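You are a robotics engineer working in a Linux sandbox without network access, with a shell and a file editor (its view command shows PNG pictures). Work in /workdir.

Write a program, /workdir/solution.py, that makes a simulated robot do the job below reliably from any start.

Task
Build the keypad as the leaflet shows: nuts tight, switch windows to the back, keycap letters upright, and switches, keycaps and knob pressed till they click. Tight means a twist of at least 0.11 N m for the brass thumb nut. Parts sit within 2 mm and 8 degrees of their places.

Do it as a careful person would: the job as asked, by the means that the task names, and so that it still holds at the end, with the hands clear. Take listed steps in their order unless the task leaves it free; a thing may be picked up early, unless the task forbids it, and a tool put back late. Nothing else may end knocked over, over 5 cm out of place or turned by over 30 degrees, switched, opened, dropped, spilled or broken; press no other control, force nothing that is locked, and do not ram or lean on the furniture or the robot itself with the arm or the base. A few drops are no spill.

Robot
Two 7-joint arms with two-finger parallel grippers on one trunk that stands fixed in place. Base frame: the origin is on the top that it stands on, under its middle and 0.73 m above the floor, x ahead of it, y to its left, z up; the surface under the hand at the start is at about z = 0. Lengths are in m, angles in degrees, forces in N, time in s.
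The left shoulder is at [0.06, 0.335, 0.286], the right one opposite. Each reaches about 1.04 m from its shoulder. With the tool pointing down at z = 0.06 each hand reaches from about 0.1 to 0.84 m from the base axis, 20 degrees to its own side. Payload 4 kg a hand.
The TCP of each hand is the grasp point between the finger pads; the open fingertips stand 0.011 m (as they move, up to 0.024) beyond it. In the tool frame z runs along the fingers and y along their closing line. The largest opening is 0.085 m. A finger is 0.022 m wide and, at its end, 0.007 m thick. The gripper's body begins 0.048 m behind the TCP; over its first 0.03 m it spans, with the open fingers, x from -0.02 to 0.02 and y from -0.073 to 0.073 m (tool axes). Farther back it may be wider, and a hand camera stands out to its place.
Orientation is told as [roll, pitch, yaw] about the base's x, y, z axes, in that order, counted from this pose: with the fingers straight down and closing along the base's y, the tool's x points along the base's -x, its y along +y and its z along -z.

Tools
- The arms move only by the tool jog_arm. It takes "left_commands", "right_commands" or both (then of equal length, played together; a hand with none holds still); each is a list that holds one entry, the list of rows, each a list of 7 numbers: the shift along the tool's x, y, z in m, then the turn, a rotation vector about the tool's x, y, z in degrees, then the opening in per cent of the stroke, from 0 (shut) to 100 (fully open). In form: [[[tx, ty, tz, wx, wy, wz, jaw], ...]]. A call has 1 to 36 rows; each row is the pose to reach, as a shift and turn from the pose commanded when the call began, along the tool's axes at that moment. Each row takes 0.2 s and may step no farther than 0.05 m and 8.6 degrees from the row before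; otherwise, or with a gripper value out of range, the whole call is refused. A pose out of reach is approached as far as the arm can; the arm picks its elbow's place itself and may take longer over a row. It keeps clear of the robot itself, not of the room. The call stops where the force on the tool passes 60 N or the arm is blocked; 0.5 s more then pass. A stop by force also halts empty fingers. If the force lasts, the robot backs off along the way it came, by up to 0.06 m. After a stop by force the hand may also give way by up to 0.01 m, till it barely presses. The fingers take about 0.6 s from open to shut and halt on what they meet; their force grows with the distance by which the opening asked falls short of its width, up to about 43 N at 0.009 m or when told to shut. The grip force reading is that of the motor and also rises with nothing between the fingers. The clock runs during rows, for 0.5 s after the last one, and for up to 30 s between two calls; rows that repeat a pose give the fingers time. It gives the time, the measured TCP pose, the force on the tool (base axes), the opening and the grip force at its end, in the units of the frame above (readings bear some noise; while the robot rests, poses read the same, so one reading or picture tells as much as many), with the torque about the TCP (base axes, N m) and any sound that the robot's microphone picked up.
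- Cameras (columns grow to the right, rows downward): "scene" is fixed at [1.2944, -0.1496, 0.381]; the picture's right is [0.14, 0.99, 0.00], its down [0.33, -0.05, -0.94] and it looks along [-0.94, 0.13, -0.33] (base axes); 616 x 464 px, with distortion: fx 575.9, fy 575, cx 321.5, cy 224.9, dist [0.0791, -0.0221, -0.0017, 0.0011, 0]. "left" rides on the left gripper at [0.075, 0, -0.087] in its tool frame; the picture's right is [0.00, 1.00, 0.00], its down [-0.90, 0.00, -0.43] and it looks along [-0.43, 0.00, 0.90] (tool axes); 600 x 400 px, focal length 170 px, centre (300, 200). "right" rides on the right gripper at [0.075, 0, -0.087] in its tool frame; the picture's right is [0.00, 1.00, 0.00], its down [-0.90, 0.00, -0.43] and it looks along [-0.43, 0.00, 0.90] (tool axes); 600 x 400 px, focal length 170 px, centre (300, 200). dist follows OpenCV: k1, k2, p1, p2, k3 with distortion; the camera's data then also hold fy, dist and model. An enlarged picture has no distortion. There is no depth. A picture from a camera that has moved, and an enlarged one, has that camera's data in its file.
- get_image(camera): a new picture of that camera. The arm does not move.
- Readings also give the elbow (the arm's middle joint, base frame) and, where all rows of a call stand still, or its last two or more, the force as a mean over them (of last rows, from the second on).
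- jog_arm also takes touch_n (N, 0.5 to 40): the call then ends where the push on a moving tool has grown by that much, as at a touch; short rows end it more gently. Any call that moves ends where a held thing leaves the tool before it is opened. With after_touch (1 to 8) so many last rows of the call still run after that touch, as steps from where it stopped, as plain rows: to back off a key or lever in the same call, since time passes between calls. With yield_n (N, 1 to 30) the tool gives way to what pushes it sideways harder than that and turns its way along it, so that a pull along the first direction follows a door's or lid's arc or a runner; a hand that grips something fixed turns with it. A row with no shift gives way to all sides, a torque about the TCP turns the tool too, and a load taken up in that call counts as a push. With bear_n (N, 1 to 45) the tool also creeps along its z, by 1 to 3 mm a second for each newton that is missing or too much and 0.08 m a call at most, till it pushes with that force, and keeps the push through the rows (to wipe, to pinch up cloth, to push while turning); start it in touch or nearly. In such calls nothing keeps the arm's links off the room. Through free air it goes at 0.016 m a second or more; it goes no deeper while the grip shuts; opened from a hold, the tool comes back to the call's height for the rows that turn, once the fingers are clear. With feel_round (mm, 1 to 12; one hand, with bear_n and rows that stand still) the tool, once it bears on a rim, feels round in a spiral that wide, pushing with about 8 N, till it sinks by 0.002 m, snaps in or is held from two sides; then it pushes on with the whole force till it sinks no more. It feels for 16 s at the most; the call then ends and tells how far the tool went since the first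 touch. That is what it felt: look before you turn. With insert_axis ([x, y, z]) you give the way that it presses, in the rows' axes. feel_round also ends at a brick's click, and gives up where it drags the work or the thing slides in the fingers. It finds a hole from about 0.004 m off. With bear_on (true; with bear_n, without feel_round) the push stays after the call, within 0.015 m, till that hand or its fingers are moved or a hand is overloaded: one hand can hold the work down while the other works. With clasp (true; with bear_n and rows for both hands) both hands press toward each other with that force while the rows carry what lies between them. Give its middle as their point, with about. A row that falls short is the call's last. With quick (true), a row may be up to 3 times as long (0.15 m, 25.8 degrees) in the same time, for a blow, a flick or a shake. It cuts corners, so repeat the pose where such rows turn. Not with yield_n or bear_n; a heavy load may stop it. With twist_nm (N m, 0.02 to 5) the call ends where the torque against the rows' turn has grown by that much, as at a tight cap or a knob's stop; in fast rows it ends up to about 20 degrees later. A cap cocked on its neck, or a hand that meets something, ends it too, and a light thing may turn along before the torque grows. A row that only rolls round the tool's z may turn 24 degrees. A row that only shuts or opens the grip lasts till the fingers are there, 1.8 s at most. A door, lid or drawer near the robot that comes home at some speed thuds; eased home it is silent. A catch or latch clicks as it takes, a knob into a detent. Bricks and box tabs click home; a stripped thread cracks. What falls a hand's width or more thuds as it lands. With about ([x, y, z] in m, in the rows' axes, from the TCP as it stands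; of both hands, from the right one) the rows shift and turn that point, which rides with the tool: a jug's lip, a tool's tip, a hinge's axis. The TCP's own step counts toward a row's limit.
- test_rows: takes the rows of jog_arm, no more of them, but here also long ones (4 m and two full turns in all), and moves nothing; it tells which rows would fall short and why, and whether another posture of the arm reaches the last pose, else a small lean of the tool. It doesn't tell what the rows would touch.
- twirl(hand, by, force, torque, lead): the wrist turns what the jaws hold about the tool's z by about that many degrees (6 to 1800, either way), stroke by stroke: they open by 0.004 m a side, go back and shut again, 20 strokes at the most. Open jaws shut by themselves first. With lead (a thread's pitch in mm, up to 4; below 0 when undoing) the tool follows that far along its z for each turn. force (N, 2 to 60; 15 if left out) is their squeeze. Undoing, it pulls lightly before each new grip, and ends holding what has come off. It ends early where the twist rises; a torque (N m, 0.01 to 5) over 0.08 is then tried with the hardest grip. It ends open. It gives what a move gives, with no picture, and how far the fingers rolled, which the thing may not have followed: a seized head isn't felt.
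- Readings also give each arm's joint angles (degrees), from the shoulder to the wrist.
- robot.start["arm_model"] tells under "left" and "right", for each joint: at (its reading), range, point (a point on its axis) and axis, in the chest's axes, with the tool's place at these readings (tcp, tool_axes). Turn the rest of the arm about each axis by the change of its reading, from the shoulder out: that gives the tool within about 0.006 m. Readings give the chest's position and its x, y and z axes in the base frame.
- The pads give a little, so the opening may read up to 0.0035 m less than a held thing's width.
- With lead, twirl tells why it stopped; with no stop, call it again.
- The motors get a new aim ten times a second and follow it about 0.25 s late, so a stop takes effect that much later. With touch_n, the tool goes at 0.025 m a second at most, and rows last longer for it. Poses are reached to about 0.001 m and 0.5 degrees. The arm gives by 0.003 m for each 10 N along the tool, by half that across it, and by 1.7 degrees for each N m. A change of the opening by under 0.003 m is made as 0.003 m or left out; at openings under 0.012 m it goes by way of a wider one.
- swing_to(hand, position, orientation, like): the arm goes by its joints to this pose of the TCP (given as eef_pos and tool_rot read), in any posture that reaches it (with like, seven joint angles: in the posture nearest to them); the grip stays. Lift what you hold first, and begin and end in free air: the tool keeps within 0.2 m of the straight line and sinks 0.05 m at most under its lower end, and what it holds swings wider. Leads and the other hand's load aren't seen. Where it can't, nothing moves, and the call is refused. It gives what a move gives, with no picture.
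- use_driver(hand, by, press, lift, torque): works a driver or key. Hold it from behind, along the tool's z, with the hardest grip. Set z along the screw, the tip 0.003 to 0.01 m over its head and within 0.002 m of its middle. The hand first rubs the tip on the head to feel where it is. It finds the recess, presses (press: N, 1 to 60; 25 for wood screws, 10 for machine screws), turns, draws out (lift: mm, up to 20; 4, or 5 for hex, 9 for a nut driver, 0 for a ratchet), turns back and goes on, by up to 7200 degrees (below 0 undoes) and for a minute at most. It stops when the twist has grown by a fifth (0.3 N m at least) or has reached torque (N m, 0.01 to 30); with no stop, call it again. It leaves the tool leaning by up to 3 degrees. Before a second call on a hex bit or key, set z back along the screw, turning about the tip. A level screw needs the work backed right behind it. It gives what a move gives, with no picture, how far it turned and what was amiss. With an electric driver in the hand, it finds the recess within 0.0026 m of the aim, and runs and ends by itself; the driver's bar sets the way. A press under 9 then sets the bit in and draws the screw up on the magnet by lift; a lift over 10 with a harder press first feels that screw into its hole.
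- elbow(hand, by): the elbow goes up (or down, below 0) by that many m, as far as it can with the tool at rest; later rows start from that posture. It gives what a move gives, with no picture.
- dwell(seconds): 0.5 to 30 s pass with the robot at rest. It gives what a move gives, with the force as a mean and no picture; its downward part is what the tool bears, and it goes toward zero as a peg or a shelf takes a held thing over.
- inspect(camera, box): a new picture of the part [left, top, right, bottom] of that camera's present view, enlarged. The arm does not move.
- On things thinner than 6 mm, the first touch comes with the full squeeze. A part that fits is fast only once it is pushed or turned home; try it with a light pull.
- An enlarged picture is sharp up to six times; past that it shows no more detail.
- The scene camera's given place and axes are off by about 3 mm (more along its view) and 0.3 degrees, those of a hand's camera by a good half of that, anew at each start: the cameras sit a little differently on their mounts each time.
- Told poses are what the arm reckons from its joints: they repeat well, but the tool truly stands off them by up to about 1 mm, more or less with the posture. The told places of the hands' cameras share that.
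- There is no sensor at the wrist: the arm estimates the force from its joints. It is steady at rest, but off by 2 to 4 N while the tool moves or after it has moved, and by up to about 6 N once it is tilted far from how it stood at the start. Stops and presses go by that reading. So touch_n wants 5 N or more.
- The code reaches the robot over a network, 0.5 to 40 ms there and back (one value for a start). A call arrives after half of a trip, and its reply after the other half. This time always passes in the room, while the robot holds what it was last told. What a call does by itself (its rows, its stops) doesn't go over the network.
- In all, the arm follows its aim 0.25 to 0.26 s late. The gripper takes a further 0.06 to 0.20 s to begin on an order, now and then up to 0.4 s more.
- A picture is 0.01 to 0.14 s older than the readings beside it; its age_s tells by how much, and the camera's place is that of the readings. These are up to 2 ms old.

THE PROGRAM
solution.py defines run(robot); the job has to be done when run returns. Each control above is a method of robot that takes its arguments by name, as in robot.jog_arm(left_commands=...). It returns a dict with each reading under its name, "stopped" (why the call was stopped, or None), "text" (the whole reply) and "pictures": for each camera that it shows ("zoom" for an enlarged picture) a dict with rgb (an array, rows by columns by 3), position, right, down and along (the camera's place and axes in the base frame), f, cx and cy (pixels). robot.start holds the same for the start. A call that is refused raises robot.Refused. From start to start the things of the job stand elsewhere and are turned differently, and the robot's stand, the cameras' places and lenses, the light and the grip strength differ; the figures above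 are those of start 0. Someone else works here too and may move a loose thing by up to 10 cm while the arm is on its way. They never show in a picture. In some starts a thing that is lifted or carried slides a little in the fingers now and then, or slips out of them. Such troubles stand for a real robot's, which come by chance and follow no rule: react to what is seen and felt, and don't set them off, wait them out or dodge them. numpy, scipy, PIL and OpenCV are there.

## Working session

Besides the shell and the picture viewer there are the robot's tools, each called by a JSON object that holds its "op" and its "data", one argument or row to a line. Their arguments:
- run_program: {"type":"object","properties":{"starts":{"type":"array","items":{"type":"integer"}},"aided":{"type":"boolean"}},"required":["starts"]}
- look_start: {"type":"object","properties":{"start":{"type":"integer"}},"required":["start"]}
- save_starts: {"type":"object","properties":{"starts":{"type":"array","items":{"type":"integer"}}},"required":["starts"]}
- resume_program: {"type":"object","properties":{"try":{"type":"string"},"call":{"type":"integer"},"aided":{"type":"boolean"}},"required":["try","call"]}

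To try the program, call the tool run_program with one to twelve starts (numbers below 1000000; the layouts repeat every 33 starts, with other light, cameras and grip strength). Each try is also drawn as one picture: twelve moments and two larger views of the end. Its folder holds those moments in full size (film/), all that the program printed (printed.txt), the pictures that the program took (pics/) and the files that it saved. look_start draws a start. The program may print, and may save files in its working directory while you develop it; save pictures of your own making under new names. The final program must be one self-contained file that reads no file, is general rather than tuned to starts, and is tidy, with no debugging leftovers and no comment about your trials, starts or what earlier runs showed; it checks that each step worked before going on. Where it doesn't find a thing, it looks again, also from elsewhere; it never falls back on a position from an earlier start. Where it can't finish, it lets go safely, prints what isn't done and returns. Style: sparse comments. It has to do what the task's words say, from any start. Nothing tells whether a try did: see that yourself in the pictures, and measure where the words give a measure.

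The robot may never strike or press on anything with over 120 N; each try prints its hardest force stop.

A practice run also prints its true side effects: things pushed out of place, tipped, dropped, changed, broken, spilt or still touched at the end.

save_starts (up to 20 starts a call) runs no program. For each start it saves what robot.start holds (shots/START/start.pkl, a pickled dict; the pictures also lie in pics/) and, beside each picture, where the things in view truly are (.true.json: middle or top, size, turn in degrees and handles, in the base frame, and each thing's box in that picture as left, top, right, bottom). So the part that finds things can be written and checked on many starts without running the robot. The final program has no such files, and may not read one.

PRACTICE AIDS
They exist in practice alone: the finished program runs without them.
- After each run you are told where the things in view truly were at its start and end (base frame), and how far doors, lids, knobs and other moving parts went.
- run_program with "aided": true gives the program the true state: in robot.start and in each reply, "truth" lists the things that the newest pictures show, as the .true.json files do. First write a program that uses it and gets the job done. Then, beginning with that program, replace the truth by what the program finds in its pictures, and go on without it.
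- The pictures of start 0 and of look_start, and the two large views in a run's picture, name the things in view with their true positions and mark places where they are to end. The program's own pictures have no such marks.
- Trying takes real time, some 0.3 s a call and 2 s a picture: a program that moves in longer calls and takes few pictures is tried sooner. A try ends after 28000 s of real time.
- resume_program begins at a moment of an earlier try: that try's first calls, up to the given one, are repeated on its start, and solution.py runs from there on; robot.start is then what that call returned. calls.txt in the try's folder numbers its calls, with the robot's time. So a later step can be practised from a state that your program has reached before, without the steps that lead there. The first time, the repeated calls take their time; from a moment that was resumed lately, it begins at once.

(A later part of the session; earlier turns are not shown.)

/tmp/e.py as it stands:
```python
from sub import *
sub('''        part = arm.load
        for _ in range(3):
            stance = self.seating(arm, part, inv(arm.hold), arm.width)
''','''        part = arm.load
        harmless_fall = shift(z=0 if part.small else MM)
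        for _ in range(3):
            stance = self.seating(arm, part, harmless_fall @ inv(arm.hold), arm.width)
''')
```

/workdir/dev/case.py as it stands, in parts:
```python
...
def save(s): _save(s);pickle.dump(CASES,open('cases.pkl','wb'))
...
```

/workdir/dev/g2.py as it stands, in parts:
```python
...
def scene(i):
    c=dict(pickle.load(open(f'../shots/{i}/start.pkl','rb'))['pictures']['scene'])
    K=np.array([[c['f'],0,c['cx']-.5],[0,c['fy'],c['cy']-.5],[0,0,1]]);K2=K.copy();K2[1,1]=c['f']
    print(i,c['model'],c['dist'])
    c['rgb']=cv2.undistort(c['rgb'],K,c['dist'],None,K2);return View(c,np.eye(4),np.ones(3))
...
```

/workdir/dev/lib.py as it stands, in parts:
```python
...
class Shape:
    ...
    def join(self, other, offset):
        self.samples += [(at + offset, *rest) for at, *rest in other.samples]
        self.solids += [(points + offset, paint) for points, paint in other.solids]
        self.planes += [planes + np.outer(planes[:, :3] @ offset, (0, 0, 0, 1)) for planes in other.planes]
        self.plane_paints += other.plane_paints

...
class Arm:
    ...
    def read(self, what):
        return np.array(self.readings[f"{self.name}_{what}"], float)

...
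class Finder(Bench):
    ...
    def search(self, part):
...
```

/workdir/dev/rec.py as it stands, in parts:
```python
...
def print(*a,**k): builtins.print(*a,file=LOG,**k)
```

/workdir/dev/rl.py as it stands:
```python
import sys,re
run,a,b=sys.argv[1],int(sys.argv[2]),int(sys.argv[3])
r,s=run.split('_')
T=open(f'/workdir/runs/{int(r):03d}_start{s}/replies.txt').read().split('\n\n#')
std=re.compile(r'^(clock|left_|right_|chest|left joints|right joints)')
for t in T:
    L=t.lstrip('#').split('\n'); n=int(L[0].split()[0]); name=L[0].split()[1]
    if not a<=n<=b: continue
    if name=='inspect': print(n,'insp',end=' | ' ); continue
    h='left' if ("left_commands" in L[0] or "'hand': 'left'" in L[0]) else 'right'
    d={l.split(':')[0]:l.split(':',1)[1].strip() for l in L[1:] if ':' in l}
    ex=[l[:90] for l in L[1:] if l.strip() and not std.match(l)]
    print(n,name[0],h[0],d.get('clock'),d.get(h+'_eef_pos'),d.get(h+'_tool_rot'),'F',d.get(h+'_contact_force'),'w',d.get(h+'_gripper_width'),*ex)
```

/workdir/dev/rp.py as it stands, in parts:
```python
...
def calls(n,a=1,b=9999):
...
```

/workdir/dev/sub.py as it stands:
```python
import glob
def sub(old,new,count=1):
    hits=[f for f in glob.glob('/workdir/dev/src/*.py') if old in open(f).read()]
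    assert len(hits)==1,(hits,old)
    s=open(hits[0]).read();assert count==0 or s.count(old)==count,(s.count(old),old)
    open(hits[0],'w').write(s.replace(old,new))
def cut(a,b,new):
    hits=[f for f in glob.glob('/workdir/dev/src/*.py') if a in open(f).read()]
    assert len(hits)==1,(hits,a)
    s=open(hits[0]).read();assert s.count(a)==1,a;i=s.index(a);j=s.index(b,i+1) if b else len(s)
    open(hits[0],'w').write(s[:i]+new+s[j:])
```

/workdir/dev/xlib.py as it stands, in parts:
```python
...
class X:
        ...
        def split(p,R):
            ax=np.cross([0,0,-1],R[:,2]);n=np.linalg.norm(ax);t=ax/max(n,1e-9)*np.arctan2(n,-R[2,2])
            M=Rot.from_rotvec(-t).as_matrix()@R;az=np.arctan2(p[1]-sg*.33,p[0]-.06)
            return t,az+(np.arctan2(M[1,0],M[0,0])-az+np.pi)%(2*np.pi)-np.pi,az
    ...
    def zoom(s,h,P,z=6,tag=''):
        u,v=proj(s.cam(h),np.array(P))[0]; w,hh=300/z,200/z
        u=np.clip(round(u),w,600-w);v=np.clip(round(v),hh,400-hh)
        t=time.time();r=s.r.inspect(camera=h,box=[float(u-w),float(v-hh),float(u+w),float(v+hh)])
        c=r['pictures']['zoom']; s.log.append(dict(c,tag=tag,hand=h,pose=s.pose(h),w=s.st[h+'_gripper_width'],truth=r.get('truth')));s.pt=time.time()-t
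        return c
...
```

```bash
cd /workdir/dev; sed -n 175,220p src/15_parts.py; cat src/50_handle.py
```

```text
    def cap_grips(wider):
        return [grip for yaws, more in (((0, 180), 0), ((90, 270), wider))
                for grip in pinches(17.45 + more, yaws, (0, 0, 2.6), (7, 1.6), any_pitch, (0.5, 1.6, 3.5, 6), OFFSETS)]

    # At yaw 0 the hand hides the board's long end from its camera.
    board_grips = [grip for yaw in SQUARE for grip in
                   pinches(11.8, (yaw,), (*ENCODER, 5), (5.5, 2.5), slants, (0, 1, 2.4), OFFSETS, 4 * (yaw == 0))]
    nut_grips = pinches(16.2, (0,), (0, 0, 7), (2, 5), any_pitch, (1.5, 3, 5.5), OFFSETS)
    switch_grips = (pinches(15.6, SQUARE, (0, 0, 11), (6, 1.5), (0,), (2.2,), OFFSETS)
                    + pinches(15.6, SQUARE, (0, 0, 8.4), (7, 0.3), any_pitch, (2, 4, 6), OFFSETS))
    return [
        Part("base", "dark", base_shape(), (0, 0, 0), by_sides(56, 8, 5, (2, 5.5))),
        Part("board", "green", board_shape(), (0, 0, BASE_TOP), board_grips),
        Part("plate", "light", plate_shape(), (0, 0, BASE_TOP + 1.6), by_sides(52, 3, 2, (2.3, 4))),
        *[Part(f"{side} nut", "brass", nut_shape(), (*stud, plate_top), nut_grips, 4.4, (0, 90, 180), round_twins)
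          for side, stud in zip(HANDS, STUDS)],
        *[Part(f"{colour} switch", colour, switch_shape(colour), (*key, plate_top - 7.8), switch_grips, 1.2, (0, 30, 104, 142))
          for colour, key in KEYS.items()],
        *[Part(f"{colour} keycap", colour, cap_shape(colour), (*key, plate_top + 6.1),
               cap_grips(4.76 * (colour == "purple")), 1.7, (0, 105, 180)) for colour, key in KEYS.items()],
        Part("knob", "metal", knob_shape(), (*ENCODER, plate_top + 2.1),
             pinches(20.8, (0,), (0, 0, 9), (2, 6), any_pitch, (2, 4, 7), OFFSETS), 1.7, (0, 90, 180), round_twins)]
# ---------------------------------------------------------------- picking and placing

PLAY = 4 * MM
Stance = namedtuple("Stance", "cost arm at grip width play joints")


class Handler(Finder):
    def crowding(self, stance, part, obstacles):
        """A cost for how near the hand comes to things; inf if it would touch any."""
        T, opening = stance.at @ stance.grip, stance.width + 2 * stance.play
        hand, around = hand_bulk(opening, max(stance.width - 2 * MM, 0)), hand_bulk(opening, stance.width + 2 * MM)
        near = gaps(placed(T, hand), obstacles, 3 * MM)
        if (near.min() < 0.1 * MM or not stance.arm.load and clearance(placed(stance.grip, around), part.bulk) < 0.5 * MM
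                or clearance(placed(np.array([T @ BACK, UP @ T]), hand), obstacles) < 0.009):
            return np.inf
        elbow_room = clearance(stance.arm.bulk(stance.joints, []), obstacles, 0.04)
        return np.sum((1 - near / (3 * MM)) ** 2) + (4 - 100 * elbow_room if elbow_room > 0.01 else np.inf)

    def cheapest(self, part, arms, poses, grips, widths, costs, play, onward=lambda arm, i, k: 0):
        """The best way for a hand to hold a part in one of some poses, or None."""
        tools, obstacles, options, best = poses[:, None] @ grips, self.obstacles(part), [], None
        costs = costs + np.where(lowest(placed(tools, hand_bulk(max(widths) + 2 * play, max(widths)))) > 0.6 * MM, 0, np.inf)
        i, k = np.nonzero(np.isfinite(costs))
        for arm in arms:
            T = tools[i, k]
            cost, joints = arm.reach(T, T @ BACK, UP @ T)
            cost += costs[i, k] + np.abs(joints - arm.joints).max(-1) / 200 + self.staleness(T, 0.01)
            options += [(cost[n], arm, n, joints[n]) for n in np.flatnonzero(np.isfinite(cost))]
        limit = np.inf
        for cost, arm, n, joints in sorted(options, key=first):
            if cost >= limit:
                break
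            stance = Stance(cost, arm, poses[i[n]], grips[k[n]], widths[k[n]], play, joints)
            cost += self.crowding(stance, part, obstacles)
            cost += onward(arm, i[n], k[n]) if cost < limit else 0
            if cost < limit:
                T = tools[i[n], k[n]]
                path = np.array([arm.follow(joints, each) for each in (T, T @ BACK, UP @ T)])
                if arm.leeway(path).min() > 3 and clearance(arm.bulk(path, []), obstacles) >= 0.01:
                    limit, best = cost, stance._replace(cost=cost)
        return best

    def seating(self, arm, part, grip, width):
        """How a hand with this grip brings the part onto its seat, or None."""
        if part is self.base or angle(grip[:3, 2], -Z) > 15:
            return None
        return self.cheapest(part, [arm], self.base.at @ part.seat @ part.twins, grip[None], [width], 0, MM)

    def releases(self, poses, grips, width):
        """For each pose with each grip, how far the part would fall when let go of, and the cost."""
        tools = poses[:, None] @ grips
        tilt, lean = np.degrees(np.arccos(np.clip(np.broadcast_arrays(poses[:, None, 2, 2], -tools[..., 2, 2]), -1, 1)))
        fall = np.maximum(0.8 * MM - lowest(placed(tools, hand_bulk(width + 2 * PLAY, width))), 0)
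        level = np.abs(tools[..., 2, 1]) < 0.15
        return fall, np.where(level & (fall < 4 * MM), tilt / 5 + (lean / 45) ** 2 + fall / MM, np.inf)

    def grasps(self, part):
        """Two finders of grasps for a part at a pose: with one it goes straight to its seat, with the other aside."""
        @cache
        def seating(arm, k):
            stance = self.seating(arm, part, part.grips[k], part.widths[k])
            return stance.cost if stance else np.inf

        def straight(T, play):
            return self.cheapest(part, self.arms, T @ part.twins, part.grips, part.widths,
                                 np.where(part.straight, part.costs, np.inf), play, lambda arm, i, k: seating(arm, k))

        def aside(T, play):
            costs = part.costs + self.releases(part.ways_down, part.grips, part.widths.max())[1].min(0)
            return self.cheapest(part, self.arms, T @ part.twins, part.grips, part.widths, costs, play)

        return straight, aside

    def plan(self, part):
        for play, grasp in itertools.product((PLAY, 1.5 * MM), self.grasps(part)):
            if stance := grasp(part.at, play):
                return stance
        return part.small and self.snatching(part)

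    def snatching(self, part):
        """Any grasp that gets a small part out of a tight place, with the pads on its outermost corners."""
        options = []
        for yaw in range(0, 360, 10):
            corners = apply(turn(Z, -yaw) @ part.at, part.shape.corners) / MM
            y = corners[:, 1]
            outer = corners[(y > y.max() - 0.3) | (y < y.min() + 0.3)]
            middle, (length, width, height) = (outer.min(0) + outer.max(0)) / 2, np.ptp(outer, axis=0)
            grips = pinches(width, (0,), middle, (length / 2 + 2, height / 2), range(-60, 61, 15), (1.5, 3, 4.5, 6), OFFSETS)
            options += [(inv(part.at) @ turn(Z, yaw) @ grip, width * MM, 3 * cost + length) for grip, _, cost in grips]
        return self.cheapest(part, self.arms, part.at[None], *map(np.array, zip(*options)), 2 * MM)

    def approach(self, arm, T, joints):
        off, turned = apart(arm.aim, T)
        if off < 0.01 and turned < 10:
            arm.move(T)
        else:
            self.travel(arm, T, joints)

    def poking(self, part, arms, points, leans, costs=0, onward=lambda arm, tool: 0):
        """How shut fingers can stand at one of some points, given in a part's frame, or None."""
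        tools = np.array([turn(Z, heading(part.at) + bearing) @ turn(Y, lean) @ turn(Z, yaw) @ DOWN @ shift(z=-fingertip(0))
                          for lean in leans for bearing in range(0, 360 if lean else 1, 45) for yaw in SQUARE])
        tools[:, 2, 3] += 0.6 * MM - lowest(placed(tools, hand_bulk(2 * MM)))
        costs = np.add.outer(np.broadcast_to(costs, len(points)), 10 * (1 + tools[:, 2, 2])).ravel()
        tools = np.concatenate([pose(point) @ tools for point in apply(part.at, points)])
        return self.cheapest(part, arms, part.at[None], inv(part.at) @ tools, np.zeros(len(tools)), costs, MM,
                             lambda arm, i, k: onward(arm, tools[k]))

    def poke(self, stance, height):
        arm, tool = stance.arm, stance.at @ stance.grip
        arm.grip(0)
        self.approach(arm, UP @ tool, stance.joints)
        arm.move(shift(z=height) @ tool, 0.005, touch_n=15)

    def shove(self, part):
        """Pushes a part that no hand can take toward open room, with shut fingers."""
        def room(way):
            return sum(weight * clearance(placed(pose(step * way) @ part.at, part.bulk), things, 0.03)
                       for step in steps for weight, things in ((3, self.fixed()), (1, obstacles)))

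        def lane(arm, tool):
            tools = np.array([pose(step * side) @ tool for side in (Z, way) for step in steps])
            hand = placed(np.r_[tools, [UP @ tools[-1]]], hand_bulk(2 * MM))
            return arm.reach(tool, tools[-1], UP @ tools[-1])[0] if clearance(hand, obstacles) > MM else np.inf

        obstacles, corners = self.obstacles(part)[1:], apply(part.at, part.shape.corners)
        outline, steps = ConvexHull((corners - part.middle)[:, :2]).equations, np.linspace(0.005, 0.04, 8)
        heights = np.arange(2 * MM, max(corners[:, 2].max() - 2 * MM, 3 * MM), 2 * MM)
        for way in sorted((turn(Z, a)[:3, 0] for a in range(0, 360, 15)), key=room, reverse=True)[:14]:
            edge = np.min(-outline[:, 2] / np.maximum(-outline[:, :2] @ way[:2], 1e-6))
            points = np.array([(*(part.middle - (edge + gap) * way)[:2], z) for gap in (0.012, 0.018) for z in heights])
            if stance := self.poking(part, self.arms, apply(inv(part.at), points), (0, 25, 50), 200 * points[:, 2], lane):
                self.tried += [stance.at @ stance.grip] * 3
                self.poke(stance, 0)
                stance.arm.move(pose(steps[-1] * way) @ stance.arm.aim, 0.004, touch_n=10)
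                stance.arm.move(UP @ stance.arm.aim, 0.008)
                part.at = pose((steps[-1] - 6 * MM) * way) @ part.at
                return

    def pick(self, part):
        for spot in [spot for spot in self.spots if norm(spot.point - part.middle) < 0.04 and spot.strength > 0.4]:
            if spot in self.spots:
                self.study(spot)
        for _ in range(3):
            stance, before = self.plan(part), part.at
            if not stance:
                if part.found_anew and clearance(placed(part.at, part.bulk), self.fixed()) > -4 * MM:
                    self.shove(part)
                self.forget(part)
                raise Trouble(f"no hand can take the {part.name}")
            arm, tool = stance.arm, stance.at @ stance.grip
            arm.grip(stance.width + 2 * stance.play)
            self.approach(arm, tool @ BACK, stance.joints)
            self.review(arm, part)
            moved = part.at @ inv(before)
            off, turned = apart(tool, moved @ tool)
            if off < 3 * MM and turned < 6:
                break
        tool = moved @ tool
        arm.move(tool, 0.005, touch_n=12)
        if MM < (inv(arm.tool) @ tool)[2, 3] < 2.5 * MM:
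            arm.move(pose((tool - arm.tool)[:3, 3]) @ tool)
        if (inv(arm.tool) @ tool)[2, 3] > 1.5 * MM or apart(arm.tool, tool)[0] > 2.5 * MM:
            self.tried += [tool] * 3
            arm.move(tool @ BACK, 0.008)
            self.forget(part)
            self.rummage(part, part.missed_at)
            raise Trouble(f"the fingers met something at the {part.name}")
        self.tried.append(tool)
        arm.take(part, stance.width)
        arm.hold = pose((inv(arm.tool) @ tool)[:3, 3] * [1, 0, 1]) @ inv(stance.grip)
        part.at, part.known = None, False
        arm.move(UP @ tool, 0.008)
        self.check_hold(arm)
        return arm

    def check_hold(self, arm, least=0.4):
        """Measures how the part sits in the fingers."""
        part, guess = arm.load, arm.tool @ arm.hold
        views, axes, pinch = self.views(arm, part, guess), arm.tool[:3, :3], apply(inv(arm.hold), 0.02 * Z)
        T, agreement = fit(part.detail, guess, views, (2, 0.3, 1, 0.5, 3, 0.5), 1.5 * MM, axes)
        if agreement < 0.75:
            loose = (8, 0.03, 8, 1, 40, 1)
            for x, z, pitch in itertools.product((0, -3, 3), (0, 4), (0, -20, 20)):
                start = nudged(guess, np.r_[axes @ (x, 0, z) * MM, np.radians(pitch) * axes[:, 1]], pinch)
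                start = fit(part.shape, start, views, loose, 4 * MM, axes)[0]
                slid, better = fit(part.detail, guess, views, loose, 2 * MM, axes, start=start)
                better -= 0.1 + apart(guess, slid)[1] / 300
                if better > agreement:
                    T, agreement = slid, better
        if agreement < least:
            raise Trouble(f"the {part.name} sits badly in the fingers")
        arm.hold = inv(arm.tool) @ T

    def sites(self, part):
        """Free poses on the table that both hands reach, each with a cost."""
        points = np.array([(x, y, 0) for x in np.arange(0.2, 0.65, 0.015) for y in np.arange(-0.3, 0.31, 0.015)])
        obstacles, (length, depth, _) = self.obstacles(part)[1:], part.shape.half
        spine = [(x * (length - depth), 0, 0.01) for x in ((0,) if part.small else np.linspace(-1, 1, 5))]
        for yaw in range(0, 180, 20):
            laid = points + apply(turn(Z, yaw), spine)[:, None]
            room = np.min([norm(np.maximum(np.abs(apply(inv(box), laid)) - box[3, :3], 0)) - box[3, 3]
                           for box in obstacles], (0, 1)) - depth
            cost = 100 * np.maximum(0.05 - room, 0) + 10 * norm(points - (0.4, 0, 0))
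            cost[room < 0.008] = np.inf
            for _ in range(5):
                k = cost.argmin()
                if cost[k] < np.inf:
                    yield from ((flat(*points[k], yaw + back), cost[k]) for back in (0, 180))
                cost[norm(points - points[k]) < 0.06] = np.inf

    def put_aside(self, arm, drawback=None):
        """Lays the held part down, as nearly upright as the grip allows, and best where it can go on to its seat."""
        def onward(arm, i, k):
            if drawback:
                return 3 * drawback(poses[i])
            return 0 if poses[i, 2, 2] < 0.8 or straight(pose(poses[i, :3, 3] * (1, 1, 0)) @ turn(Z, heading(poses[i])), PLAY) else 2.5

        part, grip, obstacles = arm.load, inv(arm.hold)[None], self.obstacles()[1:]
        ways = np.array([*part.ways_down, part.grounded(DOWN @ arm.hold)])
        falls, costs = (column[:, 0] for column in self.releases(ways, grip, arm.width))
        costs[-1] = 100 if part.small or np.isinf(costs[0]) else np.inf
        options = [(site @ shift(z=fall) @ T, cost + more + 2 * (site @ T)[0, 2]) for site, more in self.sites(part)
                   for T, fall, cost in zip(ways, falls, costs) if cost < np.inf
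                   and (part.small or clearance(placed(site @ T, part.bulk), obstacles) > 0.007)]
        poses, costs = np.array([T for T, _ in options]), np.array([[cost] for _, cost in options])
        straight = self.grasps(part)[0]
        stance = options and self.cheapest(part, [arm], poses, grip, [arm.width], costs, PLAY, onward)
        if not stance:
            raise Trouble(f"there is no room for the {part.name}")
        self.approach(arm, UP @ stance.at @ stance.grip, stance.joints)
        self.check_hold(arm, 0)
        arm.move(shift(z=-0.5 * MM) @ stance.at @ inv(arm.hold), 0.004, touch_n=10)
        self.let_go(arm, stance.at, PLAY)
        self.forget(part)

    def let_go(self, arm, T, play):
        arm.grip(arm.width + 2 * play)
        arm.load.at, arm.load = T, None
        arm.move(arm.aim @ BACK, 0.008)
```

```bash
cd /workdir/dev; cat > pv.py <<'E'
import sys,glob,os
from PIL import Image, ImageDraw
r,s=sys.argv[1].split('_'); d=f'/workdir/runs/{int(r):03d}_start{s}'
ins=[int(l.split()[0]) for l in open(d+'/calls.txt') if 'inspect' in l]
fs=sorted(glob.glob(d+'/pics/*zoom.png'),key=lambda f:int(os.path.basename(f).split('_')[0]))
print(len(ins),len(fs))
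m=dict(zip(ins,fs)); want=[int(a) for a in sys.argv[2:]]
W=Image.new('RGB',(1800,400*((len(want)+2)//3)))
for i,n in enumerate(want):
    im=Image.open(m[n]).convert('RGB'); ImageDraw.Draw(im).text((5,5),str(n),fill=(255,0,0)); W.paste(im,((i%3)*600,(i//3)*400))
W.save('/tmp/pv.png')
E
python3 pv.py 43_234 642 646 657 672 676 684 705 858 921
```

```text
701 701
```

View /tmp/pv.png

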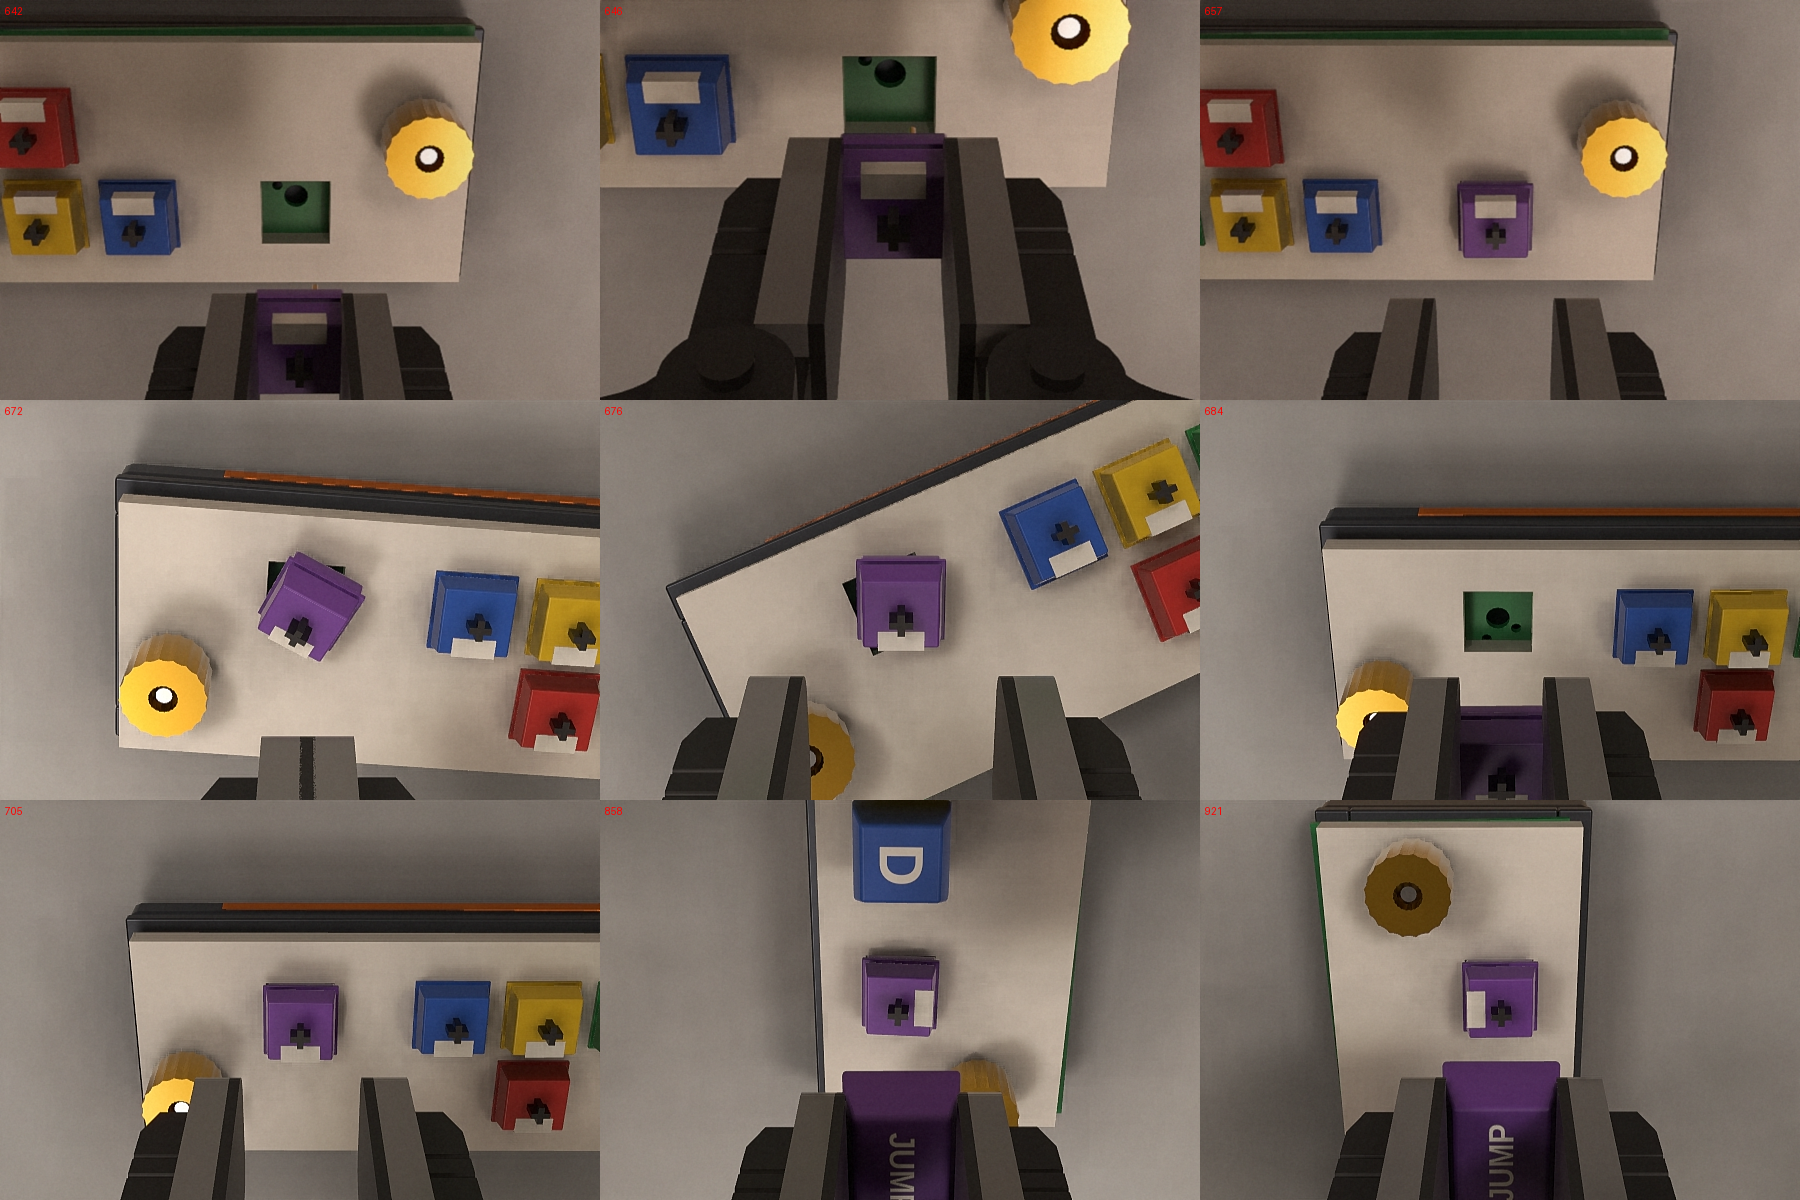

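```bash
cd /workdir/dev; ls ../shots | head -3; python3 - <<'E'
import glob,json
f=glob.glob('/workdir/shots/*/pics/*scene.true.json')[0]
print(open(f).read()[:700])
E
cat dbg.py | head -120; cat e.py; cat re.sh; cat rec.py; grep -n "^UP\|^BACK\|^GIVE\|^TIGHT" src/*.py
```

```text
0
1
10
{"time_s": 0.0, "things": [{"name": "keypad base", "centre": [0.098, 0.133, 0.016], "size": [0.18, 0.056, 0.031], "yaw": -105.0, "tilt": 0, "foot_top_z": [0.0, 0.031], "box": [216, 235, 268, 296]}, {"name": "keypad circuit board", "centre": [0.252, 0.178, 0.022], "size": [0.176, 0.052, 0.02], "yaw": -69.0, "tilt": 32, "foot_top_z": [0.0, 0.044], "box": [249, 195, 326, 241]}, {"name": "switch plate", "centre": [0.361, 0.245, 0.019], "size": [0.176, 0.052, 0.005], "yaw": -73.0, "tilt": 0, "foot_top_z": [0.016, 0.021], "box": [266, 161, 339, 201]}, {"name": "brass thumb nut", "centre": [0.311, 0.411, 0.006], "size": [0.016, 0.015, 0.012], "yaw": -110.0, "tilt": 0, "foot_top_z": [0.0, 0.012], "b
OUT=''
_fit=fit
LAST={}
def fit(shape,guess,views,*a,**k):
    r=_fit(shape,guess,views,*a,**k)
    if not(LAST and LAST['views'] is views and LAST['shape'] is shape and LAST['ag']>r[1]): LAST.update(shape=shape,guess=guess,views=views,T=r[0],ag=r[1],screens=k.get('screens',()))
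    return r
def hook(cls,name,after):
    f=getattr(cls,name)
    def g(s,*a,**k):
        t0=time.process_time();r=None
        try: r=f(s,*a,**k);return r
        except Trouble as e: r=e;raise
        finally:
            try: msg=after(s,r,*a)
            except Exception as e: msg='?'+repr(e)
            if name in('locate','identify','review','check_hold','sight_keypad','height') and LAST: overlay(OUT+'o%d%s'%(s.robot.n,'h'*(name=='height')))
            if msg is not None: print('#%d t%.0f/%.0f'%(s.robot.n,s.arms[0].readings['clock'],time.time()-T0),name,msg,'!! %s'%r if isinstance(r,Trouble) else '','cpu%.0f'%(time.process_time()-t0) if time.process_time()-t0>4 else '')
    setattr(cls,name,g)
def fitmsg(R=np.eye(3)):
    L=LAST;m=L['shape'].middle
    return 'ag%.2f d%s r%s'%(L['ag'],np.round(R.T@(apply(L['T'],m)-apply(L['guess'],m))/MM,1),np.round(np.degrees(R.T@rotvec(L['T']@inv(L['guess']))),1))
def pz(T): return '%s y%.0f t%.0f'%(np.round(T[:3,3]/MM,1),heading(T),angle(T[:3,2],Z)) if T is not None else 'None'
def st(r): return '%s c%.1f lean%.0f pitch%.0f tip%s'%(r.arm.name[0],r.cost,angle((r.at@r.grip)[:3,2],-Z),angle(r.grip[:3,2],-Z),np.round(apply(r.grip,fingertip(r.width)*Z)/MM,1)) if isinstance(r,Stance) else ''
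hook(Finder,'survey',lambda s,r:'%d spots'%len(s.spots))
hook(Finder,'locate',lambda s,r,p,v:p.name+' '+pz(r))
hook(Finder,'identify',lambda s,r,c,pt,v:r[0].name+' '+pz(r[1]) if r else 'nothing %s %s'%(c[0].paint,pt))
hook(Finder,'review',lambda s,r,a,p:p.name+' '+pz(p.at)+' ag%.2f'%LAST['ag'])
hook(Handler,'plan',lambda s,r,p:p.name+' '+st(r))
_ch=Handler.check_hold
def ch(s,a,*x):
    g=a.tool@a.hold;_ch(s,a,*x);T=a.tool@a.hold;LAST.update(shape=a.load.detail,guess=g,T=T,ag=_fit(a.load.detail,T,LAST['views'],[.01]*6)[1])
Handler.check_hold=ch
hook(Handler,'check_hold',lambda s,r,a,*_:'w%.1f '%(a.opening/MM)+fitmsg(a.tool[:3,:3]))
hook(Builder,'height',lambda s,r,a,p:p.name+' %.2f '%(r/MM)+fitmsg())
hook(Builder,'poke',lambda s,r,t,*_:st(t))
_ti=Arm.tighten
def ti(s,d):
    r=_ti(s,d);print('#%d'%s.robot.n,'  twirl',[l[:70] for l in s.robot.log[-2][2]['text'].split('\n') if not l.startswith(('left','right','chest','clock'))]);return r
Arm.tighten=ti
hook(Builder,'awkwardness',lambda s,r,T:'%.1f %s'%(r,pz(T)))
hook(Handler,'put_aside',lambda s,r,a,*_:'')
hook(Builder,'sight_keypad',lambda s,r,a,*_:pz(s.base.at)+' '+fitmsg())
hook(Builder,'press',lambda s,r,a:'%s F%s'%(r,a.read('contact_force')))
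_jog=Arm.jog
def jog(s,poses,*x,**o):
    r=_jog(s,poses,*x,**o)
    if o.get('touch_n')==15 and s.load or r['stopped'] or 'heard' in r['text'] and 'snap' not in r['text']: print('#%d'%s.robot.n,'  jog err',np.round((inv(poses[-1])@s.tool)[:3,3]/MM,1),'F',s.read('contact_force')@s.tool[:3,:3],str(r['stopped'])[:40],[l for l in r['text'].split('\n') if 'heard' in l])
    return r
Arm.jog=jog
def overlay(name,size=520):
    L=LAST;ims=[]
    for v in L['views'][:4]:
        sh,T=L['shape'],L['T'];m=match_edges(sh,T,v,3,L['screens']);ok=(np.abs(edge_terms(sh,T,v,m)[0])<1.5)&(m[3]>.2)
        px=v.project(apply(T,sh.at[m[0]]));c=np.clip(v.project(apply(T,sh.corners)),0,v.size);lo,hi=c.min(0)-25,c.max(0)+25;s=size/(hi-lo).max()
        im=cv2.warpAffine(v.rgb*(.75+.25*v.free[...,None]),np.array([[s,0,-lo[0]*s],[0,s,-lo[1]*s]]),tuple(np.int32((hi-lo)*s)))
        im=np.uint8(np.clip((im/200)**.75*255,0,255))[...,::-1].copy()
        for p,o in zip((px-lo)*s,ok): cv2.circle(im,tuple(np.int32(p*16)),20,(255,255,0) if o else (255,0,255),-1,cv2.LINE_AA,4)
        ims.append(np.pad(im,((0,size+1-im.shape[0]),(0,0),(0,0))))
    cv2.imwrite(name+'.jpg',np.hstack(ims))
_call=Arm.call
def call(s,*a,**k):
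    try: return _call(s,*a,**k)
    except Trouble: print('#%d'%s.robot.n,'LOST in',a[0],'w%.1f'%(s.opening/MM),'z%.0f'%(s.tool[2,3]/MM),'left the tool' in s.readings['text']);raise
Arm.call=call
hook(Builder,'push_home',lambda s,r,p:'%s %s'%(p.name,r))
_ch2=Handler.check_hold
def ch2(s,a,*x):
    _ch2(s,a,*x);T=a.tool@a.hold
    if apart(T,read_letter(a.load,T,LAST['views'][0]))[1]>10: print('#%d'%s.robot.n,'LETTER DIFFERS',a.load.name)
Handler.check_hold=ch2
def attempt(s,step,*a):
    try: step(*a)
    except (Trouble,s.robot.Refused) as e: print('#%d'%s.robot.n,'TROUBLE',getattr(a[0],'name','') if a else '',':',e)
    except (ValueError,cv2.error): print('#%d'%s.robot.n,'TROUBLE bug');traceback.print_exc(limit=-3,file=LOG)
Builder.attempt=attempt
hook(Handler,'shove',lambda s,r,p:p.name+' '+pz(p.at))
hook(Finder,'compare',lambda s,r,a,p:'%s q%.2f d%s'%(p.name,r[1],np.round((r[0]-p.at)[:3,3]/MM,1)) if p.mounted else None)
def run(robot):
    B=Builder(Rec(robot))
    try: B.build();B.finish()
    except (Exception,TimeUp): traceback.print_exc(limit=-3,file=LOG)
    finally:
        builtins.print('NOT DONE',[p.name for p in B.parts if not p.done][:2]);B.robot.save()
#!/bin/bash
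# re.sh 24_31 : replays solution.py offline on a recorded run; overlays go to /tmp/o/
cd /workdir/dev; mkdir -p /tmp/o; python3 - "$@" <<'Q'
import sys,os
from rp import *
g={};exec(compile(open('/workdir/solution.py').read(),'/workdir/solution.py','exec'),g);g['OUT']='/tmp/o/'+sys.argv[1]+'_';g['Rec'].save=lambda s:0
try: g['run'](Replay(sys.argv[1]))
except End as e: print('END',e)
Q
import pickle,time,traceback
np.set_printoptions(precision=2,suppress=True,linewidth=200)
T0=time.time();LIMIT=6500
class TimeUp(BaseException): pass
class Rec:
    def __init__(s,r):
        s.prefix=None
        if r.start['clock']>0:
            import sys;sys.path.insert(0,'/workdir/dev');from rp import Replay
            a,n=open('/workdir/dev/resume.txt').read().split();s.prefix=(a,int(n));r=Hybrid(Replay(a),int(n),r)
        s.r=r;s.start=r.start;s.Refused=r.Refused;s.log=[];s.n=0
    def __getattr__(s,n):
        f=getattr(s.r,n)
        def g(**k):
            s.n+=1
            if time.time()-T0>LIMIT: raise TimeUp()
            try: r=f(**k)
            except s.Refused as e: s.log.append((n,k,str(e)));raise
            s.log.append((n,k,{**r,'pictures':{c:{a:b for a,b in p.items() if a!='rgb'} for c,p in r.get('pictures',{}).items()}}));s.last=r
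            return r
        return g
    def save(s): pickle.dump((s.start,s.log,s.prefix),open('rec.pkl','wb'))
def show(a,tag=''):
    r=a.readings
    extra=[l for l in r['text'].split('\n') if not l.startswith(('left_','right_','chest','clock','left joints allow','right joints allow'))]
    print(tag,'#%d'%a.robot.n,'t',r['clock'],a.tool[:3,3]/MM,'F',a.read('contact_force'),'w %.1f'%(a.opening/MM),a.read('grasp_force'),[e[:200].split(": the force on the tool ch")[0] for e in extra])
def truth(B,*names):
    T={}
    for c in ('scene','left','right'):
        for t in B.robot.get_image(camera=c)['truth']: T[t['name'],tuple(t['centre'])]=t
    for t in T.values():
        if any(n in t['name'] for n in names): print('   truth',t['name'],t['centre'],t['yaw'],t['tilt'],t['foot_top_z'])
    return list(T.values())
NAMES={'base':'keypad base','board':'keypad circuit board','plate':'switch plate','nut':'brass thumb nut','knob':'volume knob'}
def tname(p): return NAMES.get(p.kind) or p.name.replace('switch','key switch')
class Hybrid:
    def __init__(s,old,n,new): s.old,s.N,s.new,s.start=old,n,new,old.start;s.Refused=old.Refused=new.Refused
    def __getattr__(s,name): return getattr(s.old if s.old.n<s.N else s.new,name)
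import builtins,os
LOG=None if os.getcwd().endswith('dev') else open('log.txt','w',buffering=1)
def print(*a,**k): builtins.print(*a,file=LOG,**k)
src/30_arm.py:4:GIVE = 0.6 * MM
src/30_arm.py:5:TIGHT = 0.2
src/30_arm.py:6:UPPER_ARM, FOREARM, WRIST = 0.4208, 0.3143, 0.3095
src/40_bench.py:3:BACK, UP = shift(z=-0.05), shift(z=0.045)
```

```bash
cd /workdir/runs; python3 - <<'E'
import glob,re,collections
st=collections.defaultdict(list)
for f in sorted(glob.glob('0[234]*_start*/log.txt')):
    cur=None; seq=collections.defaultdict(list)
    for l in open(f):
        m=re.search(r' plan (\w+ switch|\w+ keycap|knob) ',l)
        if m: cur=m.group(1)
        m=re.search(r' press (True|False) F\[(\S+) (\S+) (\S+)\]',l)
        if m and cur: seq[cur].append((m.group(1)=='True',float(m.group(4))))
    bad={k:v for k,v in seq.items() if not all(a for a,_ in v)}
    if bad: print(f[:12],{k:' '.join(('' if a else '!')+f'{b:.0f}' for a,b in v) for k,v in bad.items()})
    for k,v in seq.items(): st[k].append(v[0])
import numpy as np
for k,v in st.items(): print(k,len(v),'first fails',sum(not a for a,_ in v),np.percentile([b for a,b in v],[10,50,90]).round())
E
```

```text
green switch 29 first fails 0 [15. 20. 31.]
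purple switch 26 first fails 0 [16. 23. 32.]
green keycap 26 first fails 0 [15. 20. 25.]
blue keycap 22 first fails 0 [15. 22. 25.]
red switch 24 first fails 0 [18. 24. 30.]
purple keycap 19 first fails 0 [14. 22. 26.]
blue switch 29 first fails 0 [17. 24. 31.]
yellow keycap 16 first fails 0 [12. 19. 25.]
knob 30 first fails 0 [15. 22. 31.]
yellow switch 19 first fails 0 [18. 23. 32.]
red keycap 21 first fails 0 [15. 22. 27.]
```

```bash
cd /workdir/dev; f(){ python3 rl.py 43_234 $1 $2 | sed 's/, / /g' | cut -c1-170; }; f 75 235 | grep -av "^[0-9]* s " | awk 'NR%1==0' | cut -c1-150 | head -95
```

```text
75 insp | 76 insp | 77 insp | 78 s r 85.7 [0.18 0.0802 0.1003] [1.3 -1.7 -141.2] F [-0.2 1.9 -2.1] w 0.056
80 j r 87.9 [0.2599 0.0304 0.067] [0.3 0.0 -179.8] F [-1.7 0.0 -1.9] w 0.056
81 insp | 82 insp | 83 insp | 84 j r 91.9 [0.2594 0.0307 0.0255] [1.8 0.0 -179.8] F [-1.8 -2.4 4.9] w 0.056
85 j r 93.4 [0.2594 0.0306 0.0255] [1.8 0.0 -179.8] F [-1.8 -0.4 2.2] w 0.0648
86 j r 95.4 [0.2594 0.0321 0.0739] [1.8 0.0 -179.8] F [-0.8 0.2 0.8] w 0.0648
88 j r 97.4 [0.2601 0.0297 0.1552] [0.1 -0.2 179.9] F [-0.2 0.3 -0.2] w 0.0648
89 insp | 90 insp | 91 insp | 92 s r 101.8 [0.2509 0.1786 0.1609] [0.1 -0.2 179.9] F [-0.7 -0.1 0.1] w 0.0648
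93 j r 102.5 [0.2507 0.1786 0.1614] [0.1 -0.2 179.9] F [-0.8 -0.2 0.3] w 0.0648
94 insp | 95 insp | 96 insp | 97 j r 105.7 [0.2507 0.1786 0.1613] [0.1 -0.2 179.9] F [-0.8 -0.1 0.3] w 0.0196
99 j r 110.7 [0.2024 0.2086 0.0797] [-0.1 31.1 -159.8] F [-1.2 0.3 1.2] w 0.0196
100 insp | 101 insp | 102 insp | 103 s r 115.3 [0.4124 -0.254 0.3062] [-0.1 0.1 102.1] F [-1.5 -0.6 1.6] w 0.0196
105 j l 118.4 [0.2508 0.1777 0.2221] [-0.2 -0.1 120.2] F [0.0 -1.3 -0.3] w 0.0852
106 insp | 107 s l 122.3 [0.4261 0.4995 0.5369] [-23.8 45.4 173.2] F [0.9 -2.0 0.9] w 0.0852
109 j r 126.6 [0.1947 0.243 0.1499] [0.1 -0.1 -150.3] F [-0.7 0.1 1.8] w 0.0196
110 insp | 111 insp | 112 insp | 113 j r 129.6 [0.1947 0.2431 0.1499] [0.1 -0.1 -150.3] F [-0.8 0.1 1.8] w 0.0196
115 j r 131.8 [0.178 0.2852 0.0774] [0.1 0.2 -158.4] F [-1.3 1.2 1.4] w 0.0196
116 insp | 117 insp | 118 insp | 119 j r 134.6 [0.178 0.2854 0.0274] [0.1 0.2 -158.4] F [-1.7 0.3 1.2] w 0.0196
120 j r 135.7 [0.178 0.2854 0.0272] [0.1 0.2 -158.4] F [-1.8 0.2 1.0] w 0.012
121 j r 137.4 [0.1783 0.2849 0.0724] [0.0 0.2 -158.4] F [-1.6 1.2 1.8] w 0.012
122 j r 138.2 [0.1783 0.2851 0.0719] [0.1 0.2 -158.4] F [-1.5 0.9 2.0] w 0.012
123 insp | 124 insp | 125 insp | 126 s r 142.3 [0.3054 0.0297 0.0873] [0.2 0.6 90.3] F [-1.0 0.7 1.2] w 0.012
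127 j r 143.4 [0.3055 -0.0248 0.0873] [-0.1 0.3 90.4] F [0.1 0.6 0.9] w 0.012
128 j r 144.1 [0.3054 -0.0246 0.0869] [-0.1 0.4 90.4] F [0.4 0.5 0.9] w 0.012
129 insp | 130 insp | 131 j r 145.8 [0.3047 0.0756 0.0861] [-0.1 0.5 90.5] F [-1.7 -0.1 0.7] w 0.012
132 j r 146.5 [0.3048 0.0754 0.0865] [-0.1 0.4 90.5] F [-1.8 0.3 0.8] w 0.012
133 insp | 134 insp | 135 j r 147.8 [0.3055 0.0299 0.0659] [0.0 0.3 90.4] F [-1.3 0.0 0.7] w 0.012
136 j r 148.5 [0.3056 0.03 0.0656] [-0.1 0.4 90.4] F [-1.2 0.0 0.5] w 0.012
137 insp | 138 insp | 139 insp | 140 j r 151.7 [0.3055 0.0303 0.0412] [0.0 0.4 90.5] F [-1.7 -0.9 8.8] w 0.012
141 j r 152.4 [0.3055 0.0303 0.0412] [0.0 0.4 90.4] F [-0.9 -0.1 4.7] w 0.012
142 j r 153.5 [0.3054 0.0302 0.04] [0.0 0.4 90.4] F [-1.4 0.5 1.6] w 0.02
143 j r 155.5 [0.3054 0.0312 0.0899] [0.0 0.3 90.4] F [-1.0 0.4 1.0] w 0.02
144 j r 156.2 [0.3054 0.031 0.0895] [0.0 0.4 90.4] F [-1.1 0.4 0.9] w 0.02
145 insp | 146 insp | 147 s l 159.3 [0.3593 0.2442 0.158] [-0.1 0.0 120.1] F [0.5 0.0 -0.8] w 0.0852
148 j l 160.0 [0.3597 0.2443 0.1584] [-0.2 0.0 120.2] F [0.5 0.0 -0.8] w 0.0852
149 insp | 150 insp | 151 insp | 152 j l 163.0 [0.3597 0.2443 0.1583] [-0.2 0.0 120.2] F [0.5 -0.1 -0.8] w 0.0604
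154 j l 165.3 [0.3609 0.2455 0.0873] [0.0 0.0 106.7] F [0.8 -0.9 1.2] w 0.0604
155 insp | 156 insp | 157 insp | 158 j l 168.0 [0.36 0.2453 0.0369] [0.1 0.0 106.7] F [-0.2 -1.2 -0.3] w 0.0604
159 j l 169.3 [0.3599 0.2452 0.0379] [0.0 0.0 106.7] F [-0.3 -1.5 -0.7] w 0.052
160 j l 171.1 [0.3603 0.2454 0.0829] [0.1 0.0 106.7] F [0.6 -1.0 -0.2] w 0.052
161 j l 171.8 [0.3602 0.2453 0.0826] [0.1 0.0 106.7] F [0.5 -1.1 -0.4] w 0.052
162 insp | 163 insp | 164 insp | 165 s r 175.2 [0.3865 -0.1762 0.3067] [-0.2 -0.3 114.9] F [-0.2 1.1 0.4] w 0.02
167 j l 180.5 [0.2598 -0.0253 0.0835] [0.0 0.1 0.3] F [-0.6 -0.9 -1.0] w 0.052
168 j l 181.3 [0.2597 -0.0254 0.084] [0.0 0.1 0.3] F [-0.1 -0.6 -0.7] w 0.052
169 insp | 170 insp | 171 j l 182.9 [0.2596 0.075 0.0832] [-0.1 0.1 0.3] F [0.3 -0.9 -0.4] w 0.052
172 j l 183.6 [0.2598 0.0745 0.0831] [0.0 0.1 0.3] F [0.1 -1.2 -0.7] w 0.052
173 insp | 174 insp | 175 j l 185.1 [0.26 0.0297 0.0627] [0.1 0.1 0.3] F [0.7 -0.2 -1.3] w 0.052
176 j l 185.8 [0.2599 0.0299 0.0624] [0.0 0.1 0.3] F [0.3 -0.6 -0.7] w 0.052
177 insp | 178 insp | 179 insp | 180 j l 188.9 [0.2605 0.0302 0.0374] [-0.2 0.0 0.2] F [-0.7 0.7 5.5] w 0.052
181 j l 189.7 [0.2605 0.0302 0.0374] [-0.2 0.0 0.2] F [-0.7 0.6 5.2] w 0.052
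182 j l 191.2 [0.2604 0.0302 0.0374] [-0.3 0.0 0.2] F [-0.5 -0.3 0.1] w 0.06
183 j l 193.2 [0.2603 0.0307 0.0866] [-0.4 -0.1 0.2] F [-0.2 -1.5 -0.4] w 0.06
184 j l 193.9 [0.2601 0.0308 0.0862] [-0.3 0.0 0.2] F [-0.1 -1.6 -0.5] w 0.06
185 insp | 186 insp | 187 s l 196.0 [0.1615 -0.0779 0.0975] [-0.3 -0.1 0.1] F [0.1 -1.0 -0.4] w 0.06
188 j l 196.7 [0.162 -0.0775 0.0976] [-0.3 -0.1 0.2] F [0.0 -0.9 -0.2] w 0.06
189 insp | 190 s r 199.8 [0.4174 -0.3828 0.0977] [-0.1 -0.1 59.9] F [-0.8 0.9 1.1] w 0.02
191 j r 200.6 [0.4178 -0.3824 0.098] [-0.2 0.0 60.0] F [-0.8 0.9 1.1] w 0.02
192 insp | 193 s l 203.6 [0.3425 0.1129 0.098] [-0.1 -0.1 30.0] F [-0.2 -1.6 -0.1] w 0.06
194 j l 204.3 [0.3424 0.1125 0.0978] [-0.1 -0.2 30.0] F [-0.2 -1.6 -0.1] w 0.06
195 insp | 196 j l 206.2 [0.3424 0.1125 0.0978] [-0.1 -0.2 30.0] F [-0.3 -1.6 -0.1] w 0.024
198 j l 208.0 [0.3429 0.1139 0.0758] [-0.1 -0.2 23.3] F [0.7 -1.5 -0.4] w 0.024
199 insp | 200 j l 210.8 [0.3425 0.1143 0.026] [0.0 -0.1 24.8] F [0.8 -2.0 0.3] w 0.024
201 j l 212.0 [0.3425 0.1143 0.0261] [0.0 -0.1 25.3] F [2.0 -1.7 0.9] w 0.0156
202 j l 213.7 [0.3428 0.1136 0.0713] [0.0 -0.1 25.3] F [0.1 -1.3 -1.2] w 0.0156
203 j l 214.4 [0.3428 0.1137 0.0709] [0.0 -0.1 25.3] F [0.1 -1.2 -1.2] w 0.0156
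204 insp | 205 s l 216.0 [0.3372 0.0219 0.092] [0.1 0.8 29.8] F [0.9 -1.2 -0.8] w 0.0156
206 j l 216.7 [0.3374 0.0224 0.0921] [0.0 0.8 29.8] F [0.8 -1.1 -0.8] w 0.0156
207 insp | 208 insp | 209 j l 217.8 [0.3377 0.0222 0.0714] [0.1 0.8 30.3] F [0.2 -0.6 1.1] w 0.0156
210 j l 218.5 [0.3376 0.0223 0.0715] [0.1 0.8 30.3] F [0.3 -0.7 1.2] w 0.0156
211 insp | 212 j l 221.5 [0.338 0.0225 0.0514] [0.2 0.9 30.3] F [0.1 0.1 6.7] w 0.0152
213 j l 222.2 [0.338 0.0225 0.0514] [0.2 0.9 30.3] F [0.5 -0.4 4.5] w 0.0152
214 j l 223.6 [0.3379 0.0226 0.0513] [0.2 0.9 30.3] F [1.1 -1.4 -0.5] w 0.0184
215 j l 225.5 [0.3389 0.0226 0.0998] [0.1 0.8 30.3] F [0.6 -0.4 -1.1] w 0.0184
216 j l 226.3 [0.3388 0.0226 0.0993] [0.2 0.9 30.3] F [0.5 -0.4 -1.2] w 0.0184
217 insp | 218 insp | 219 j l 228.8 [0.3388 0.0226 0.0994] [0.2 0.9 30.3] F [0.6 -0.4 -1.1] w 0.0
221 j l 233.2 [0.183 0.0722 0.0341] [15.2 -0.3 -45.0] F [-0.5 -1.5 0.9] w 0.0
222 j r 234.4 [0.4178 -0.3824 0.0979] [-0.2 0.0 60.0] F [-0.8 0.8 1.1] w 0.024
224 j r 238.8 [0.3374 0.0219 0.0962] [0.1 -0.1 -180.0] F [-0.7 -0.3 1.5] w 0.024
225 insp | 226 insp | 227 j r 240.6 [0.3373 0.0219 0.0961] [0.3 0.0 -105.0] F [-0.9 0.9 0.5] w 0.024
228 j r 243.1 [0.3368 0.0217 0.0507] [0.2 -0.1 -104.6] F [0.1 0.5 0.9] w 0.024
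229 j r 254.2 [0.3373 0.0217 0.051] [0.0 0.2 -104.3] F [-0.1 0.8 0.7] w 0.0248
230 j r 254.9 [0.3369 0.0217 0.0514] [0.0 0.2 -104.6] F [-0.1 0.6 0.3] w 0.0248
231 insp | 232 insp | 233 j r 256.0 [0.3361 0.021 0.0513] [0.0 0.2 -104.6] F [-0.2 0.6 1.8] w 0.0248
234 j r 267.1 [0.3367 0.021 0.0512] [0.3 0.2 -104.6] F [-1.0 0.9 0.7] w 0.0248
235 j r 267.8 [0.3365 0.0208 0.051] [0.3 0.1 -105.0] F [-1.0 0.9 0.7] w 0.0248
```

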